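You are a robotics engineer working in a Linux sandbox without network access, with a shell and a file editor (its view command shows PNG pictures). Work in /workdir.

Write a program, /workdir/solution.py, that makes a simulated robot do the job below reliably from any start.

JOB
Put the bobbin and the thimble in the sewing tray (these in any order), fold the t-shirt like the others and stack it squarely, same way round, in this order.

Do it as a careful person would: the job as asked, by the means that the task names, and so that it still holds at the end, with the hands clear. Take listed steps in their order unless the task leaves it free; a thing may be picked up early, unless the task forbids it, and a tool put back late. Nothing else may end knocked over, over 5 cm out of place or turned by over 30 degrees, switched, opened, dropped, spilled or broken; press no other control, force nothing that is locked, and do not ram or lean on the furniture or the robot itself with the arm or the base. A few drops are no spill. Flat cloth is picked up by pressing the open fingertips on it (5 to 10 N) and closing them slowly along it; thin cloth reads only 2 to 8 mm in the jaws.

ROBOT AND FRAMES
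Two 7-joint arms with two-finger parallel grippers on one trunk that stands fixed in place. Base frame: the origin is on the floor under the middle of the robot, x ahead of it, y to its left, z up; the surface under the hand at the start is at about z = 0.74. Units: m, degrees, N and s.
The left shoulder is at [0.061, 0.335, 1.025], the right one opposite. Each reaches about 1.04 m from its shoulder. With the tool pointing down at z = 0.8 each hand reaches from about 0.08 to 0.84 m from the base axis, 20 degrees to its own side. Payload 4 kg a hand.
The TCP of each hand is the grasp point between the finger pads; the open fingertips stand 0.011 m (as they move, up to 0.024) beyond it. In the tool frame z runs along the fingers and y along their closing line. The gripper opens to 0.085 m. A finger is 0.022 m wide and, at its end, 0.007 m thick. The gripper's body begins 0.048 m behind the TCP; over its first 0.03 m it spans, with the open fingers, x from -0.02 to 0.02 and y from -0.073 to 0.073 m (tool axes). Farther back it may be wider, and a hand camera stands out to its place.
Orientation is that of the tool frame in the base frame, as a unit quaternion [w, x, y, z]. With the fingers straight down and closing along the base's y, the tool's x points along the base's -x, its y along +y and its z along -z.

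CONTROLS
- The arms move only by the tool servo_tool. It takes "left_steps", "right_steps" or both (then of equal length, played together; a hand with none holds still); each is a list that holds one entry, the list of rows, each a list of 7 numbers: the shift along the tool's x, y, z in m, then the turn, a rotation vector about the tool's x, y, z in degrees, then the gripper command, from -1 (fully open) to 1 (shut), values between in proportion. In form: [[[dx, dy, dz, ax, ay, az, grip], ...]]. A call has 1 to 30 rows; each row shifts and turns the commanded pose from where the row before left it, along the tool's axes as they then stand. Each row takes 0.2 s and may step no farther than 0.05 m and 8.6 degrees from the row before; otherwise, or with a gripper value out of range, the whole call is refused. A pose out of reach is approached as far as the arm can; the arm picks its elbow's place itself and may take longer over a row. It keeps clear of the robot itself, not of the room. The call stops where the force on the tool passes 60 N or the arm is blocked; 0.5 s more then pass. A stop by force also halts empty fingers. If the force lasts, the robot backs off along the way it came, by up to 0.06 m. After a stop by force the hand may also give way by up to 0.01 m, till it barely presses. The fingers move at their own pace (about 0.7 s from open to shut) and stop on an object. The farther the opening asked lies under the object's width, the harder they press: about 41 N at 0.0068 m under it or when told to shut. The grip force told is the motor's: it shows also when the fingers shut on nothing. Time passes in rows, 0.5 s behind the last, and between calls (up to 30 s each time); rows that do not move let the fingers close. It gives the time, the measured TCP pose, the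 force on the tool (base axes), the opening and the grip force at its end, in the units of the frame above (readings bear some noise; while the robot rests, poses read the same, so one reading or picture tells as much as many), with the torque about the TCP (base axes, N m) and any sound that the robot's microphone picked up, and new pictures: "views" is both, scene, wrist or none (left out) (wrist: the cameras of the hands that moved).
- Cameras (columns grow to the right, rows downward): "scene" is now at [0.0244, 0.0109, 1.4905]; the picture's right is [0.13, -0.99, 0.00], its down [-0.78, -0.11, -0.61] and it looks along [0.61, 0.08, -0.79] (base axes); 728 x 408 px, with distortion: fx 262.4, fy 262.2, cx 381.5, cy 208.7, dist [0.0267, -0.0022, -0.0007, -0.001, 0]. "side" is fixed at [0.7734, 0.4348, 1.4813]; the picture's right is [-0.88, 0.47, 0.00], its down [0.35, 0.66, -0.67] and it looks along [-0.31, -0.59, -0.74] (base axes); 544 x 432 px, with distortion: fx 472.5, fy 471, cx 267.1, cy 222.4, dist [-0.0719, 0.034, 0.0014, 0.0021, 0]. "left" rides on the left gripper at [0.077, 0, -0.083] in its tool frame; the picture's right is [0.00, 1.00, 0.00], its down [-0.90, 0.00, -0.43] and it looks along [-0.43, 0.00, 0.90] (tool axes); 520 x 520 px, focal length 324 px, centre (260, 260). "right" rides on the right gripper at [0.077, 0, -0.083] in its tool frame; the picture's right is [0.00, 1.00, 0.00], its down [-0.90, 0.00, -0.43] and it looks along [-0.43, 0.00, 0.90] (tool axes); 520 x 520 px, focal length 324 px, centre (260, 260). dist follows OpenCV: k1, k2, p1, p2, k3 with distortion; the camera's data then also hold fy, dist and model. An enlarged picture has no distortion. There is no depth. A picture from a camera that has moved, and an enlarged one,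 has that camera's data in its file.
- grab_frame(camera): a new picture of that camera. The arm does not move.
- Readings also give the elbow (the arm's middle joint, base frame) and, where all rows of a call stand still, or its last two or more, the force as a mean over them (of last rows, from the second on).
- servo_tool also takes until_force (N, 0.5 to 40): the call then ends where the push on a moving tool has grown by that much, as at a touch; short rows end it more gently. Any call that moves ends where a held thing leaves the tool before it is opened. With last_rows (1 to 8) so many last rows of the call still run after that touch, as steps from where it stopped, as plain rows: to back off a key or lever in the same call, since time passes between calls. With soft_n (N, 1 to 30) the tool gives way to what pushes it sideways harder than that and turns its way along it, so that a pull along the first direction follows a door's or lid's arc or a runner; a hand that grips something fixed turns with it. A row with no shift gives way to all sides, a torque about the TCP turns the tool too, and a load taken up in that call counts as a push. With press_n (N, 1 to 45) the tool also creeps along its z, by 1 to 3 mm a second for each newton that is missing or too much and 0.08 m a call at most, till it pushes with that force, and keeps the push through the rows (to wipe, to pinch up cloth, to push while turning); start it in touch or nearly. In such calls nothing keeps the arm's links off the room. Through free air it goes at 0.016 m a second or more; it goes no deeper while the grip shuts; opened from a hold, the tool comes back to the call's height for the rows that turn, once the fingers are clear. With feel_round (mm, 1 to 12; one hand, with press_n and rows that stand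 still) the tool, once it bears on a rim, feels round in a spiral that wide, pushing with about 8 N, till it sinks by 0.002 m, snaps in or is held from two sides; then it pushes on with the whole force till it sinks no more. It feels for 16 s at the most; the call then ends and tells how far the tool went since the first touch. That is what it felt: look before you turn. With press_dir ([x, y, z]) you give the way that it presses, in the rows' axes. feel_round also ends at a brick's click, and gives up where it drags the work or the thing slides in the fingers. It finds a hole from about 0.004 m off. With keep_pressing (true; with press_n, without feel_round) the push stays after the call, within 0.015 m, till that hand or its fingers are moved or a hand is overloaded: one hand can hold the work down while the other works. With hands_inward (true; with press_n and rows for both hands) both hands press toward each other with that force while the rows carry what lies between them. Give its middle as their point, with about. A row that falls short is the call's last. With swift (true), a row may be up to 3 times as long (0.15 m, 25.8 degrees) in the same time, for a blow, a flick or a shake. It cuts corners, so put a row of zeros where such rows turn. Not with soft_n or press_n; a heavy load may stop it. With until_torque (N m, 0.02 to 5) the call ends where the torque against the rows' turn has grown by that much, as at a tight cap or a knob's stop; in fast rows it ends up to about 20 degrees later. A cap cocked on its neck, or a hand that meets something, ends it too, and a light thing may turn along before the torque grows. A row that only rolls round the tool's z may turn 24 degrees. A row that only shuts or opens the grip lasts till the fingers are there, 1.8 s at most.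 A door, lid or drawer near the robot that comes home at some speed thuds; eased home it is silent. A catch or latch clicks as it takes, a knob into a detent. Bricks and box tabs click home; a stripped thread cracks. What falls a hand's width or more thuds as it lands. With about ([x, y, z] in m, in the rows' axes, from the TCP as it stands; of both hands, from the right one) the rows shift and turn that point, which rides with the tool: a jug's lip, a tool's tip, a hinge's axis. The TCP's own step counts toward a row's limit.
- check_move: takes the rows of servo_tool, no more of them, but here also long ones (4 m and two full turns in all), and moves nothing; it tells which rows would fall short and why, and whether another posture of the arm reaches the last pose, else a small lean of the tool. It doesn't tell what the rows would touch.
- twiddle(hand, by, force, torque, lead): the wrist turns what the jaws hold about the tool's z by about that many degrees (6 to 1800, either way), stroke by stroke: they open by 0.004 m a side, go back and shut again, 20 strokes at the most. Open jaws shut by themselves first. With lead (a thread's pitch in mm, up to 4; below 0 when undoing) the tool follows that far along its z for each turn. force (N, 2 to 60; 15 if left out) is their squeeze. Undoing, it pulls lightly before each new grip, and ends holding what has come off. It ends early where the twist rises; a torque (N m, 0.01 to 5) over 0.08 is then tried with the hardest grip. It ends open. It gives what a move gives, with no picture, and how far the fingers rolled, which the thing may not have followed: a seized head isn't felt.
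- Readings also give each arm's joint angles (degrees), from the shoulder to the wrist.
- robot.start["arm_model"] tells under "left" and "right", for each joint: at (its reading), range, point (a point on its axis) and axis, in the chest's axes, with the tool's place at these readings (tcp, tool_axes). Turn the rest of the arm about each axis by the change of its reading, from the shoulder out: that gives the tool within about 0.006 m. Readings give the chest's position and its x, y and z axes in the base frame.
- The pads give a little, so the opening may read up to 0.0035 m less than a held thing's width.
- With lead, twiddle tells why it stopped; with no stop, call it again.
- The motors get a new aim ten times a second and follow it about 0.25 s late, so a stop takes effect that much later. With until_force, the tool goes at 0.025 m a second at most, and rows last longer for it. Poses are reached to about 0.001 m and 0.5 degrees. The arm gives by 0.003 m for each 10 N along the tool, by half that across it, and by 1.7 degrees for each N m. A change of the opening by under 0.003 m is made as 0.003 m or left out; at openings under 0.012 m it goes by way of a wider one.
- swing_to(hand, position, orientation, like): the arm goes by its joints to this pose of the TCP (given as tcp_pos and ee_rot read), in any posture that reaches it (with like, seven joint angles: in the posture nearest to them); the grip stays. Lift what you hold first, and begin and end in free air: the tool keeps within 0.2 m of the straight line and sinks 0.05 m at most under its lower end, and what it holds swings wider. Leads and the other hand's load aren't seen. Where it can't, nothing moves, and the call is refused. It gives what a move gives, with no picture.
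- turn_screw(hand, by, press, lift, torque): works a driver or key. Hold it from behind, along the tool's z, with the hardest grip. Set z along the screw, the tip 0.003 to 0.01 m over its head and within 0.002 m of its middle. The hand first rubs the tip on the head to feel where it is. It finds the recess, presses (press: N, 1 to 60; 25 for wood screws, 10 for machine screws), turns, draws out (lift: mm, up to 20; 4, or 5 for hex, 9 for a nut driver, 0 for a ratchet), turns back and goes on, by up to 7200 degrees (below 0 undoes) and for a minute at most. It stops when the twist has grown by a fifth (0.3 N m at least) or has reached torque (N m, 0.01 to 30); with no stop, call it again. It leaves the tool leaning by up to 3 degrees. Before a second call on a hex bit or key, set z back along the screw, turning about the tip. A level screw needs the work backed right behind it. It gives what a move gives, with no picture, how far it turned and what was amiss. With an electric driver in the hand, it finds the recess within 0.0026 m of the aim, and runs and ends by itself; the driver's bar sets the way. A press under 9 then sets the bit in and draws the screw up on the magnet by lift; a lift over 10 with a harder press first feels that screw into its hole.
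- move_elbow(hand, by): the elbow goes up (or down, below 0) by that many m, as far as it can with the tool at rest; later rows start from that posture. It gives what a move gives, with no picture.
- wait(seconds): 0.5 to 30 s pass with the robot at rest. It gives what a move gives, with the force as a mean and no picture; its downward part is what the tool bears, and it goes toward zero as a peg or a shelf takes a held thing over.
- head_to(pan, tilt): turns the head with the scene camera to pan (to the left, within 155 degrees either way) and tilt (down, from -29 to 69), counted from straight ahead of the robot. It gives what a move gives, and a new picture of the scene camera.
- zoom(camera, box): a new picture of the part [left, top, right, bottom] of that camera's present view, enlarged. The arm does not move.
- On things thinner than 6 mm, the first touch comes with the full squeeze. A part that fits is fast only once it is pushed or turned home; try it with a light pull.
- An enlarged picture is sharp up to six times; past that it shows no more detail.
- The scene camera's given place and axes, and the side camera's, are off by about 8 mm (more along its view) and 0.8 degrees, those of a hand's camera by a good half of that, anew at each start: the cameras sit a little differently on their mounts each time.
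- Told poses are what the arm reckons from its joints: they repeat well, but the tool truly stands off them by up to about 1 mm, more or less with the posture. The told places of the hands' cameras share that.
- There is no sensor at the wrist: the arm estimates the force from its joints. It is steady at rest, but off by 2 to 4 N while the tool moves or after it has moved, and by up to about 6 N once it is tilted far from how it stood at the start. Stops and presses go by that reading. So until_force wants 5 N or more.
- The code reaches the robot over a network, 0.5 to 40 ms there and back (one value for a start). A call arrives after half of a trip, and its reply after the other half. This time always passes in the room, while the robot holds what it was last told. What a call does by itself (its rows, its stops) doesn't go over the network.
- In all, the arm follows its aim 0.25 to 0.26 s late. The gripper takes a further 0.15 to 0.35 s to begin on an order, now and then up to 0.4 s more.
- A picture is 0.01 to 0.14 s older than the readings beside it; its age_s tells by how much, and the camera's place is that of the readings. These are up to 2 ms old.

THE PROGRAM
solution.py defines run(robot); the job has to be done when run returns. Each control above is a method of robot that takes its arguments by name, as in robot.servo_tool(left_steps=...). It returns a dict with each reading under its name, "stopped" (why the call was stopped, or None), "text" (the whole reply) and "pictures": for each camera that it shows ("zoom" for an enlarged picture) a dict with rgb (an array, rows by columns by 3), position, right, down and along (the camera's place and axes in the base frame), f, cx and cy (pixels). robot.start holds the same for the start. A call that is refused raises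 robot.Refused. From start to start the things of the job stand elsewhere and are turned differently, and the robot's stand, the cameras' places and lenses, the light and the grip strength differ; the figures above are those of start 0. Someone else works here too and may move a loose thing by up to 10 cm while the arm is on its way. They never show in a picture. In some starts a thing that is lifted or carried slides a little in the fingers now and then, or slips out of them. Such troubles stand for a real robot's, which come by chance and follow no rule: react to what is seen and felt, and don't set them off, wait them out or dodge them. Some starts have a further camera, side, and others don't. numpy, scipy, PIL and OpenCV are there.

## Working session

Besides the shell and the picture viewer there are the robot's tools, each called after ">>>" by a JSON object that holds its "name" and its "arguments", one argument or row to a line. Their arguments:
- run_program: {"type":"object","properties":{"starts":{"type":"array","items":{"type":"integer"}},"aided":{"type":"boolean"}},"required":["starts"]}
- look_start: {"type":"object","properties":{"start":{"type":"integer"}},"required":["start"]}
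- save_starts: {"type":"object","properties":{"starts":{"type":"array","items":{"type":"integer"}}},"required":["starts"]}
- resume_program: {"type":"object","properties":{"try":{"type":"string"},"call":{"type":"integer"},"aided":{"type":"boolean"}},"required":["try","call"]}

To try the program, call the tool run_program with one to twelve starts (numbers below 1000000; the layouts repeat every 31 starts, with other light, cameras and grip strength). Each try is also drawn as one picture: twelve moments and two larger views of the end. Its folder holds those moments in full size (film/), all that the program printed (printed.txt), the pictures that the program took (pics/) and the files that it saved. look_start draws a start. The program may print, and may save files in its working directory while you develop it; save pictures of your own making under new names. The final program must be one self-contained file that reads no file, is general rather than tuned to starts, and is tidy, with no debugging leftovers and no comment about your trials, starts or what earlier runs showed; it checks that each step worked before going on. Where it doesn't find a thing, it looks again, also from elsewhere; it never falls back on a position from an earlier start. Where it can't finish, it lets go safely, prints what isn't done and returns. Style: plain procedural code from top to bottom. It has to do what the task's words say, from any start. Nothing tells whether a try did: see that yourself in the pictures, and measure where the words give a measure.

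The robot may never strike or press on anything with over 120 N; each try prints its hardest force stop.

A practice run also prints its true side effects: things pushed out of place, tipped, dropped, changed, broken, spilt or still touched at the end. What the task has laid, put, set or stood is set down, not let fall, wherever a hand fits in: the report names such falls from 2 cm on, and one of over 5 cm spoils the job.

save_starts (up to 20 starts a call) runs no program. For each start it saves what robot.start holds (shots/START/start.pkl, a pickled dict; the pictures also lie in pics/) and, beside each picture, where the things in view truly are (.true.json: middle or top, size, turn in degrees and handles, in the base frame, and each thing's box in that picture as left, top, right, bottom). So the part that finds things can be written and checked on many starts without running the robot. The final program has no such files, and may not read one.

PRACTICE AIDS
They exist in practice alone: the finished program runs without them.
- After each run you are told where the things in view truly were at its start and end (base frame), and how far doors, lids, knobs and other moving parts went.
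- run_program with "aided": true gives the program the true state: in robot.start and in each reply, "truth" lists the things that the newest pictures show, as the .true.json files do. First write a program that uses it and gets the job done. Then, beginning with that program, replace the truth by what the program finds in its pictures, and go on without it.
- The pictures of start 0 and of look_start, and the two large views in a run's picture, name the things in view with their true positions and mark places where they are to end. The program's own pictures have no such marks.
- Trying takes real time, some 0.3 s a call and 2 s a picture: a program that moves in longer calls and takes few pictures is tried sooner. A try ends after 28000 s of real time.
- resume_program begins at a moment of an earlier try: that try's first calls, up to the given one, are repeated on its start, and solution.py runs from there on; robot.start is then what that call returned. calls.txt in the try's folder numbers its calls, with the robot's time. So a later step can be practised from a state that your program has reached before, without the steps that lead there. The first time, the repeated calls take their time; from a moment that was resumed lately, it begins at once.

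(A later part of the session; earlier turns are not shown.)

```bash
cd /workdir && cat src/e_zfold.py src/f_run.py dev/hooks.py
```

```text
# ---------------------------------------------------------------- folding

SCOOP_LEAN = 55.0            # how far the hand leans to slide a finger under the folded shirt


def pat(robot, pats, height):
    """Presses the cloth down to that height with the open fingertips. Each pat is a place, the direction of the line
    through both fingers and their opening."""
    routes = []
    for hand in sorted(HANDS, key=lambda h: norm(pats[0][0] - shoulder(h))):
        keys = [key(place, height + up, direction + 90, give) for place, direction, _ in pats
                for up, give in ((0.045, FIRM), (0, PINCH), (0.045, FIRM))]
        routes.append(plan({hand: [(0, [raised(keys[0], 0.05)] + keys + [raised(keys[-1], 0.05)])]}))
        if routes[-1][0] < 10:
            break
    route = min(routes, key=lambda route: route[0])
    trace("pat", route[0], route[3])  #D
    if route[0] >= UNSAFE:
        return
    (hand, way), = set_out(robot, route).items()
    for i, (_, _, width) in enumerate(pats):
        above, down, up = way[3 * i + 1:3 * i + 4]
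        down[2] += tip_beyond_tcp(width) - TIP + 0.011 * np.sin(np.radians(norm(down[4:])))
        state["grip"][hand] = grip_for(width)
        glide(robot, {hand: [above, raised(down, 0.015)]}, 0.02)
        glide(robot, {hand: [raised(down, -0.004)]}, 0.005, until_force=T("patn", 9))
        glide(robot, {hand: [up]})
    glide(robot, {hand: way[-1:]})


def fold_side(robot, lie, outline, side):
    """Folds one side of the shirt, with its sleeve, onto the back."""
    corners, bites, starts = corners_of(outline), {}, {}
    for hand, point, edges in zip(HANDS, (SLEEVE_TIP, HEM_CORNER), (((-126, -35), (147, 57)), ((90, 0), (180, -90)))):
        flat = placed(point * [side, 1], *lie)
        tip = min(corners, key=lambda c: norm(c[1] - flat) - 0.0002 * c[0])[1]
        if norm(tip - flat) > 0.06:
            return False
        bites[hand] = [bite_at(outline, tip + 0.013 * heading(lie[1] + side * (along - 90)), lie[1] + side * (outward - 90), 0.028) for along, outward in edges]
        starts[hand] = [bite[0] + flat - tip for bite in bites[hand]]
    for lean in (45, 25):
        options = {hand: [] for hand in HANDS}
        for hand, away in zip(HANDS, (1, -1)):
            for bite, start, cost in zip(bites[hand], starts[hand], (0, 2 if hand == "left" else 15)):
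                keys = taking_keys(bite, hand == "left", away * heading(lie[1]), 0.004)
                yaw = keys[0][3]
                options[hand].append((cost + crowding(bite), keys + [key(start, 0.016, yaw, STEADY)] + folding_keys(hand, start, lie, side, yaw, lean)))
        route = plan(options)
        trace_route("side", route, bites)  #D
        if route[0] < UNSAFE:
            break
    spots = take_cloth(robot, route, bites)
    if spots is None:
        return False
    done = carry(robot, stretch_of(spots, 4, 9), 0.02)
    let_go(robot, HANDS, stretch_of(spots, 9) if done else None)
    return done


def widths_of(outline, lie, rows):
    """Where the cloth ends on either side, at these distances up from the hem."""
    local = unplaced(outline, *lie)
    bands = [local[abs(local[:, 1] - row) < 0.005, 0] for row in rows]
    return np.array([(band.min(), band.max()) if len(band) else (0.0, 0.0) for band in bands])


def squared_up(outline, lie):
    """The lie that runs up the middle of a folded piece from its lower end, and the piece's length and width."""
    ups = unplaced(outline, *lie)[:, 1]
    rows = np.arange(ups.min() + 0.03, ups.max() - 0.035, 0.005)
    widths = widths_of(outline, lie, rows)
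    slope, offset = np.polyfit(rows, widths.mean(1), 1)
    lie = placed((offset, 0), *lie), lie[1] - np.degrees(slope)
    local = unplaced(outline, *lie)
    ends = local[abs(abs(local[:, 0]) - 0.04) < 0.018, 1]
    low, high = np.median(ends[ends < rows.mean()]), np.percentile(ends[ends > rows.mean()], 75)
    return (placed((0, low), *lie), lie[1]), high - low, np.diff(widths).mean()


def fold_sides(robot, lie, outline):
    """Folds the shirt to a strip. Gives its lie and outline."""
    rim = along_edges(SHIRT)
    rim = rim[abs(rim[:, 0]) < 0.055]
    for _ in range(3):
        fold_side(robot, lie, outline, 1)
        outline, views = see_shirt(robot, placed(SHIRT_MIDDLE, *lie), lie[1], 0.4, 0.006)
        widths = widths_of(outline, lie, np.arange(0.02, 0.3, 0.045))
        trace_top("side1", views, outline, placed(rim, *lie), (lie, widths.T))  #D
        if widths.max() < 0.12:
            return lie, outline
    raise GiveUp("the shirt's side would not fold")


def plan_slide(lie, goal, length):
    """A way that presses open fingertips on the folded shirt and slides it to the goal; a strip takes both hands."""
    low, turned = 0.008 + tip_beyond_tcp(0.08) - TIP, wrap(goal[1] - lie[1])
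    start, end = placed((0, length / 2), *lie), placed((0, length / 2), *goal)

    def options(along):
        stops = [(start + (end - start) * share + along * heading(lie[1] + turned * share), turned * share) for share in np.linspace(0, 1, 4)]
        steps = [(*stops[0], 0.13, LOOSE)] + [(*stop, 0.0, (20, 22, 2.5)) for stop in stops] + [(*stops[-1], 0.12, LOOSE)]
        return [(abs(more) / 20, [key(place, low + up, lie[1] + more + angle, give) for place, angle, up, give in steps]) for more in (0, 45, -45, 90)]

    if length > 0.25:
        return plan({"left": options(0.085), "right": options(-0.085)})
    return min((plan({hand: options(0.0)}) for hand in HANDS), key=lambda route: route[0])


def slide(robot, route):
    spots = set_out(robot, route)
    hold_still(robot, {hand: 0.08 for hand in spots})
    glide(robot, {hand: [raised(way[1], 0.035)] for hand, way in spots.items()})
    for hand, way in spots.items():
        glide(robot, {hand: [raised(way[1], -0.012)]}, 0.005, until_force=6)
        rise = 0.011 * np.sin(np.radians(norm(way[1:5, 4:])))
        way[1:5, 2] = here(hand)[2] + rise - rise[0]
    glide(robot, stretch_of(spots, 2, 5), 0.012, press_n=6)
    trace("slid", [here(hand) - way[4] for hand, way in spots.items()])  #D
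    glide(robot, {hand: [raised(here(hand), 0.04), way[5]] for hand, way in spots.items()})


def scooping_lack(folds, angle):
    """By how much the right arm lacks room to come in low at each of these places, heading that way."""
    ends = np.array([spot(fold, 0.03, angle - 270, SCOOP_LEAN * heading(angle)) for fold in folds])
    first, joints = easy_pose("right", ends[len(ends) // 2])
    figures = margins("right", joints, between(np.broadcast_to(first, ends.shape), ends, 5))[0][:, -1]
    return np.maximum(1.5 - figures, 0).sum(1)


def better_lies(lie, length):
    """Lies to which the strip or the folded shirt can be slid and where the hands have room to go on, the best first."""
    start = placed((0, length / 2), *lie)
    grid = grid_round(start, 0.27, 0.015).reshape(-1, 2)
    grid = grid[free_room(grid) > 0.08]
    rim, fits = along_edges(np.array([(1, 1), (-1, 1), (-1, -1), (1, -1)]) * [0.078, length / 2], 0.025), []
    first = min(free_room(placed(rim, start, lie[1])).min() - 0.004, 0.005)
    for angle in state["table"][0] + np.arange(30, 145, 8.0):
        turned = wrap(angle - lie[1])
        room = np.min([free_room(placed(rim, (start + (grid - start) * share)[:, None], lie[1] + turned * share)).min(1) - need
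                       for share, need in ((0.25, first), (0.5, first), (0.75, first), (1, 0.01))], 0)
        centres = grid[room >= 0]
        if not len(centres):
            continue
        ends = centres - length / 2 * heading(angle)
        cost = 2 * scooping_lack(ends + (length - 0.17) * heading(angle), angle)
        if length > 0.25:
            cost = np.minimum(cost, 3)
            for hand, side in zip(HANDS, (-1, 1)):
                corner = placed((side * 0.06, 0), ends, angle)
                cost += 60 * np.maximum(norm(corner - shoulder(hand)) - 0.7, 0) + 400 * np.maximum(0.025 - free_room(corner - 0.01 * heading(angle)), 0)
        cost += norm(centres - start) / 0.1 + abs(turned) / 40
        fits.append((cost.min(), ends[cost.argmin()], angle))
    return [fit[1:] for fit in sorted(fits, key=lambda fit: fit[0])[:4]]


def see_folded(robot, lie, length):
    """Looks at the strip or the folded shirt. Gives its lie, from its lower end to its collar, its length and outline."""
    outline, views = see_shirt(robot, placed((0, length / 2), *lie), lie[1], 0.4 if length > 0.25 else 0.33, 0.006 if length > 0.25 else 0.013)
    lie, length, width = squared_up(outline, lie)
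    trace_top("strip" if length > 0.25 else "bundle", views, outline, [lie[0]], lie, length, width)  #D
    return lie, length, outline


def make_room(robot, planner, lie, length, outline, fair):
    """Plans the next step, and first slides the shirt to a better place if the step's cost here is more than fair.
    Gives the plan and the shirt's lie."""
    work = planner(lie, length, outline)
    if work[0][0] > fair:
        trace_route("first", work[0])  #D
        best = work[0][0] - 3, None, None
        for goal in better_lies(lie, length):
            cost = planner(goal, length, placed(unplaced(outline, *lie), *goal))[0][0]
            route = plan_slide(lie, goal, length) if cost < best[0] else None
            trace("goal", cost, goal, route and route[0])  #D
            if route and route[0] < UNSAFE and cost + route[0] / 10 < best[0]:
                best = cost + route[0] / 10, goal, route
            if best[0] < fair:
                break
        _, goal, route = best
        if route:
            trace_route("slide", route)  #D
            slide(robot, route)
            lie, length, outline = see_folded(robot, goal, length)
            work = planner(lie, length, outline)
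    return work, lie


def plan_hem(lie, length, outline):
    """A way that takes the hem with both hands and lays it below the collar. Also gives the bites."""
    up = heading(lie[1])
    options, bites = {}, {}
    for hand, side in zip(HANDS, (-1, 1)):
        edge = abs(widths_of(outline, lie, [0.02])[0, (side + 1) // 2])
        bites[hand] = [bite_at(outline, placed((side * across, along), *lie), lie[1] + 180 + side * turned, T("w2", 0.03))
                       for across, along, turned in ((edge - T("hin", 0.021), 0, 0), (edge - 0.012, 0.004, 40))]
        options[hand] = []
        for cost, bite in zip(T("hemcost", (0, 5)), bites[hand]):
            keys = taking_keys(bite, hand == "left", side * heading(lie[1] - 90), 0.008)
            across, along = unplaced(bite[0], *lie)
            start, end = bite[0], placed((across, length - T("short", 0.033) - along), *lie)
            yaw, lean = keys[0][3], -35 * up
            keys += [key(start + (end - start) * share, height, yaw, STEADY, part * lean)
                     for share, height, part in ((0.2, 0.068, 0), (0.5, 0.11, 0.3), (0.82, 0.08, 0.8), (1, 0.026, 1))]
            options[hand].append((cost + crowding(bite), keys + leaving_keys(keys[-1], 0.02 * up)))
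    return plan(options), bites


def fold_hem(robot, lie, outline):
    """Folds the strip's lower half up over its upper half. Gives the lie, length and outline of the folded shirt."""
    lie, length, _ = squared_up(outline, lie)
    (route, bites), lie = make_room(robot, plan_hem, lie, length, outline, T("fair", 12))
    trace_route("hem", route, bites)  #D
    spots = take_cloth(robot, route, bites)
    if spots is not None:
        done = carry(robot, stretch_of(spots, 4, 8), 0.025)
        let_go(robot, HANDS, stretch_of(spots, 8) if done else None)
    return see_folded(robot, (placed((0, length - 0.17), *lie), lie[1]), 0.17)


# ---------------------------------------------------------------- stacking

def plan_stacking(lie, length, outline):
    """A way that slides one finger under the fold, lifts the shirt by it and lays it, turned over, on the pile."""
    centre, angle, size = state["pile"]
    up, forward = heading(lie[1]), heading(angle)
    yaw, turned = lie[1] + 90, wrap(angle - lie[1] - 180)
    under, tilt = T("under", 0.03), SCOOP_LEAN
    held = under + 0.011
    hang = length - held + 0.015
    ahead, above = 0.025 * np.cos(np.radians(tilt)), 0.027 * np.sin(np.radians(tilt)) - 0.001
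    keys = [key(lie[0] + (along + ahead) * up, height + above, yaw, give, part * tilt * up)
            for along, height, give, part in ((-0.012, 0.08, FIRM, 0.8), (-0.012, 0.006, (1, 2, 2), 1), (under, 0, (1, 2, 2), 1))]
    over = lie[0] + (length - 0.03) * up
    land, end, low = size[0] / 2 + T("land", 0.012), held - length / 2 + T("end", 0.0), T("low3", 0.028)
    keys += [key(lie[0] + (held + 0.025) * up, 0.085, yaw, LOOSE, tilt / 2 * up), key(over, hang + 0.015, yaw, LOOSE)]
    keys += [key(over + (centre + land * forward - over) * share, hang + 0.075, yaw + turned * share, FREE) for share in (0.2, 0.6)]
    lay = [(land, hang + 0.03, 0), (land - 0.005, hang - 0.005, 0.1)]
    lay += [(land + (end - land) * np.sin(a), low + (hang - 0.005 - low) * np.cos(a) ** 1.2, a / 1.57) for a in np.radians([30, 60, 90])]
    routes = []
    for lean in T("lean3", (45, 28, 10)):
        laying = [key(centre + along * forward, PILE_HEIGHT + height, yaw + turned, (3, 5, 20), part * lean * forward) for along, height, part in lay]
        routes.append(plan({"right": [((45 - lean) / 10, keys + laying + leaving_keys(laying[-1], -T("comb3", 0.04) * forward))]}))
        if routes[-1][0] < 8:
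            break
    return min(routes, key=lambda route: route[0]), None


def stack(robot, lie, length, outline):
    """Takes the folded shirt by its fold and lays it on the pile, front up."""
    (route, _), _ = make_room(robot, plan_stacking, lie, length, outline, 12)
    trace_route("stack", route)  #D
    (hand, way), = set_out(robot, route).items()
    state["grip"][hand] = grip_for(0.04)
    glide(robot, {hand: way[1:2]}, 0.02)
    glide(robot, {hand: [raised(here(hand), -0.014)]}, 0.002, until_force=5)
    way[2, 2] = here(hand)[2] + 0.001
    glide(robot, {hand: way[2:3]}, 0.01)
    hold_still(robot, {hand: 0})
    trace("scooped", opening(hand), way[2])  #D
    done = opening(hand) > 0.003 and carry(robot, {hand: way[3:8]})
    if done:
        hold_still(robot, {hand: 0}, 3)
        done = carry(robot, {hand: way[8:12]}, 0.02)
    let_go(robot, [hand], {hand: way[12:]} if done else None, T("open3", 0.03))
    return done


def smooth(robot):
    """Pats the shirt on the pile flat, from its middle to its fold."""
    centre, angle, _ = state["pile"]
    pat(robot, [(centre + along * heading(angle), angle + 90, width) for along, width in T("pats", ((0.0, 0.08), (-0.035, 0.03), (-0.035, 0.085), (-0.062, 0.03), (-0.062, 0.085)))], PILE_HEIGHT + 0.002)


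# ---------------------------------------------------------------- the job

def run(robot):
    begin(robot)
    trace_begin(robot)  #D
    try:
        views = survey(robot)
        state["heap"] = shirt_outline(views, state["middle"], 0.003).mean(0)
        left_out = put_parts_in_tray(robot, views)
        trace("left out", left_out)  #D
        if T("stop", 0): return  #D
        lie, outline = spread_shirt(robot)
        lie, outline = fold_sides(robot, lie, outline)
        lie, length, outline = fold_hem(robot, lie, outline)
        if length > 0.22: raise GiveUp("hem not folded")  #D
        stack(robot, lie, length, outline)
        trace_end(robot, "pre")  #D
        smooth(robot)
        trace_end(robot)  #D
        travel(robot, {})
    except GiveUp as reason:
        print("Not done:", reason)
        trace("GIVEUP", reason)  #D
    except Exception: trace(traceback.format_exc()); print("EXC")  #D
import time,os,sys,traceback,pickle
DRY=os.environ.get('DRY')
LOG=sys.stdout if DRY else open('log.txt','w')
np.set_printoptions(precision=3,suppress=True,linewidth=220)
VAR={258.6:0,305.5:1,298.8:2,258.7:3,296.9:4,303.3:5,278.3:6,256.9:7,318.1:8,301.4:9,298.1:10,248.9:11}
TUNE={}
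def T(n,d): return TUNE.get(n,d)
def fmt(a):
    if isinstance(a,(float,np.floating)): return '%.4g'%a
    if isinstance(a,(list,tuple)): return '('+' '.join(fmt(x) for x in a)+')'
    return str(a).replace('\n','') if isinstance(a,np.ndarray) else str(a)
def trace(*a): print('%.0f'%state['now']['time'],*[fmt(x) for x in a],file=LOG,flush=True)
def thing(n,r=None):
    for t in (r or state['now']).get('truth',[]):
        if t['name']==n: return t
def trace_begin(robot):
    state['robot']=robot;state['t0']=time.time();state['n']=0;f=robot.start['pictures']['scene']['f']
    TUNE.update(variant(VAR.get(f,int(round(f*10))),f in VAR));trace('TUNE',TUNE)
def topview(v,c,r=0.26,res=0.001,h=0.006,marks=(),angle=0):
    g=grid_round((0,0),r,res)[::-1,::-1];g=c+g[...,:1]*heading(angle)+g[...,1:]*heading(angle+90)
    im=np.zeros(g.shape[:2]+(3,),np.uint8)
    for w in v[::-1]:
        p=project(w,at_height(g,h)).astype(np.float32);ok=np.isfinite(sample(w,'bright',at_height(g,h)))
        im[ok]=cv2.remap(w['rgb'][...,::-1].copy(),p[...,0],p[...,1],cv2.INTER_LINEAR)[ok]
    for pts,col in marks:
        pts=np.atleast_2d(pts)
        for q in pts:
            x,y=(q-c)@heading(angle),(q-c)@heading(angle+90);cv2.circle(im,(int(round((r-y)/res)),int(round((r-x)/res))),0 if len(pts)>30 else 3,col,-1)
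    return im
def dev_relief(views,c,r,res,angle=0,top=0.11):
    g=grid_round((0,0),r,res)[::-1,::-1];g=c+g[...,:1]*heading(angle)+g[...,1:]*heading(angle+90);L=np.arange(-0.002,top,0.002);S=[]
    for v in views:
        b=np.log(v['rgb'].astype(np.float32).sum(2)+20);v['fine']=np.where(np.isfinite(v['bright']),cv2.GaussianBlur(b,(0,0),0.8)-cv2.GaussianBlur(b,(0,0),4),np.nan).astype(np.float32)
    B=lambda x:cv2.GaussianBlur(x,(0,0),0.005/res)
    for l in L:
        p=[np.nan_to_num(sample(v,'fine',at_height(g,l))) for v in views]
        S.append(cv2.GaussianBlur(np.mean([B(a*b)/np.sqrt(B(a*a)*B(b*b)+1e-10) for a,b in itertools.combinations(p,2)],0),(0,0),1.5))
    return ndimage.median_filter(L[np.argmax(S,0)],5)
def heat(H,size): return cv2.resize(cv2.applyColorMap((np.clip(H/0.05,0,1)*255).astype(np.uint8),cv2.COLORMAP_TURBO),(size,size),interpolation=cv2.INTER_NEAREST)
def trace_survey(views):
    trace('mount',[np.r_[m[:3]*1000,np.degrees(m[3:])].round(1) for m in state['mount'].values()],'table',state['table'],[-o for n,o in state['walls']],'tray',state['tray'],'pile',state['pile'],'rest',[r[0] for r in state['rest'].values()])
    if DRY: return
    pickle.dump(({k:v for k,v in state.items() if k not in('robot','clutter','now')},[{k:v[k] for k in('camera','position')} for v in views]),open('state.pkl','wb'))
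    g,h=state['heights'];a=topview(views[::-1][2:]+views[-2:],state['middle'],0.8,0.003,0);cv2.imwrite('map.jpg',np.hstack([a,heat(h[::-1,::-1]/6,len(a))]))
def trace_top(tag,views,outline,marks,*more):
    t=thing('baby t-shirt');trace(tag,*more,'top',t and t['top_z'])
    if DRY: return
    c=(outline.max(0)+outline.min(0))/2;r=0.14 if tag in('heap','bundle') else 0.24;state['n']+=1
    a=topview(views,c,r,r/240,marks=[(outline[::2],(255,0,0)),(np.array(marks),(0,0,255))])
    cv2.imwrite('%s_%d.jpg'%(tag,state['n']),a);cv2.imwrite('%sH_%d.jpg'%(tag,state['n']),heat(H:=dev_relief(views,c,r,0.0015,top=0.07),len(a)))
    m=np.zeros(H.shape,np.uint8);cv2.fillPoly(m,[np.int32((r-(outline-c))[:,::-1]/0.0015)],1);trace('   relief',np.percentile(H[cv2.erode(m,np.ones((15,15)))>0],[5,50,90,99])*1000)
def trace_route(tag,route,bites=None):
    trace('route',tag,route[0],route[3],'real %.0f'%(time.time()-state['t0']),bites and [bites[h][route[3][h]][1] for h in bites])
    if route[0]>=UNSAFE or DRY and route[0]>15:
        hs=list(route[1]);c=np.array([route[1][h] for h in hs]);n=legs_of(c,0.05,12);w=cut(c,n);f=safety({h:w[i][None] for i,h in enumerate(hs)},{**{h:state['rest'][h][1] for h in HANDS},**route[2]})[0][0]
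        nm=[h[0]+'.'+x for h in hs for x in['reach']+['J%d'%j for j in range(1,8)]+['table','trunk','back','side'][:2+len(state['walls'])]+['clutter']];nm+=['arms']*99;leg=np.repeat(np.arange(1,len(n)+1),n)
        trace('worst',sorted({nm[j]:'%s %.1f@%d'%(nm[j],f[:,j].min(),leg[f[:,j].argmin()]) for j in np.argsort(-f.min(0)) if f[:,j].min()<0.2}.values()))
    for h,k in route[1].items(): trace('   ',h,' '.join('(%.0f,%.0f,%.0f)'%tuple(x[3:]) for x in k))
def trace_side(tag,lie):
    if DRY: return
    robot=state['robot'];c=(here('left')[:3]+here('right')[:3])/2-[0,0,0.17]
    for cam in('side','scene'):
        if cam not in robot.start['pictures']: continue
        v=view_of(robot.start,cam);u=project(v,c);h=0.24*v['lens'][0,0]/norm(c-v['position']);H,W=v['rgb'].shape[:2];h=min(h,H/2-1);u=np.clip(u,[h,h],[W-h,H-h])
        cv2.imwrite('%s_%s.jpg'%(tag,cam),robot.zoom(camera=cam,box=[int(u[0]-h),int(u[1]-h),int(u[0]+h),int(u[1]+h)])['pictures']['zoom']['rgb'][...,::-1])
def trace_end(robot,tag='end'):
    c,a,size=state['pile'];vs=[]
    for d in(a+90,a-90): vs+=look(robot,c,0.33,None,10*heading(d),'right')
    t=thing('baby t-shirt');trace('END',t and {k:t[k] for k in t if k in('corners','top_z','neck')},'real %.0f'%(time.time()-state['t0']))
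    if DRY: return
    box=along_edges(np.array([c+i*size[0]/2*heading(a)+j*size[1]/2*heading(a+90) for i,j in((1,1),(-1,1),(-1,-1),(1,-1))]),0.002)
    im=topview(vs[::-1],c,0.14,0.28/480,0.06,[(box,(255,0,0))],a);cv2.imwrite(tag+'.jpg',im);cv2.imwrite(tag+'H.jpg',heat(dev_relief(vs,c,0.14,0.0012,a)-0.04,len(im)))
JL=None if DRY else open('joints.txt','w')
def trace_note(r):
    if DRY: return
    print('%.1f'%r['time'],*[fmt(np.array(r[h+k],float).round(d)) for h in HANDS for k,d in(('_joint angles',0),('_tcp_pos',3),('_wrist_force',0),('_opening',4))],(r.get('stopped') or '')[:90],file=JL,flush=True)
    if r.get('stopped') and 'as much as was asked' not in r['stopped']: trace('STOP',r['stopped'][:110],*[np.array(r[h+'_joint angles']).round() for h in HANDS],*[np.array(r[h+'_wrist_force']).round() for h in HANDS])
```

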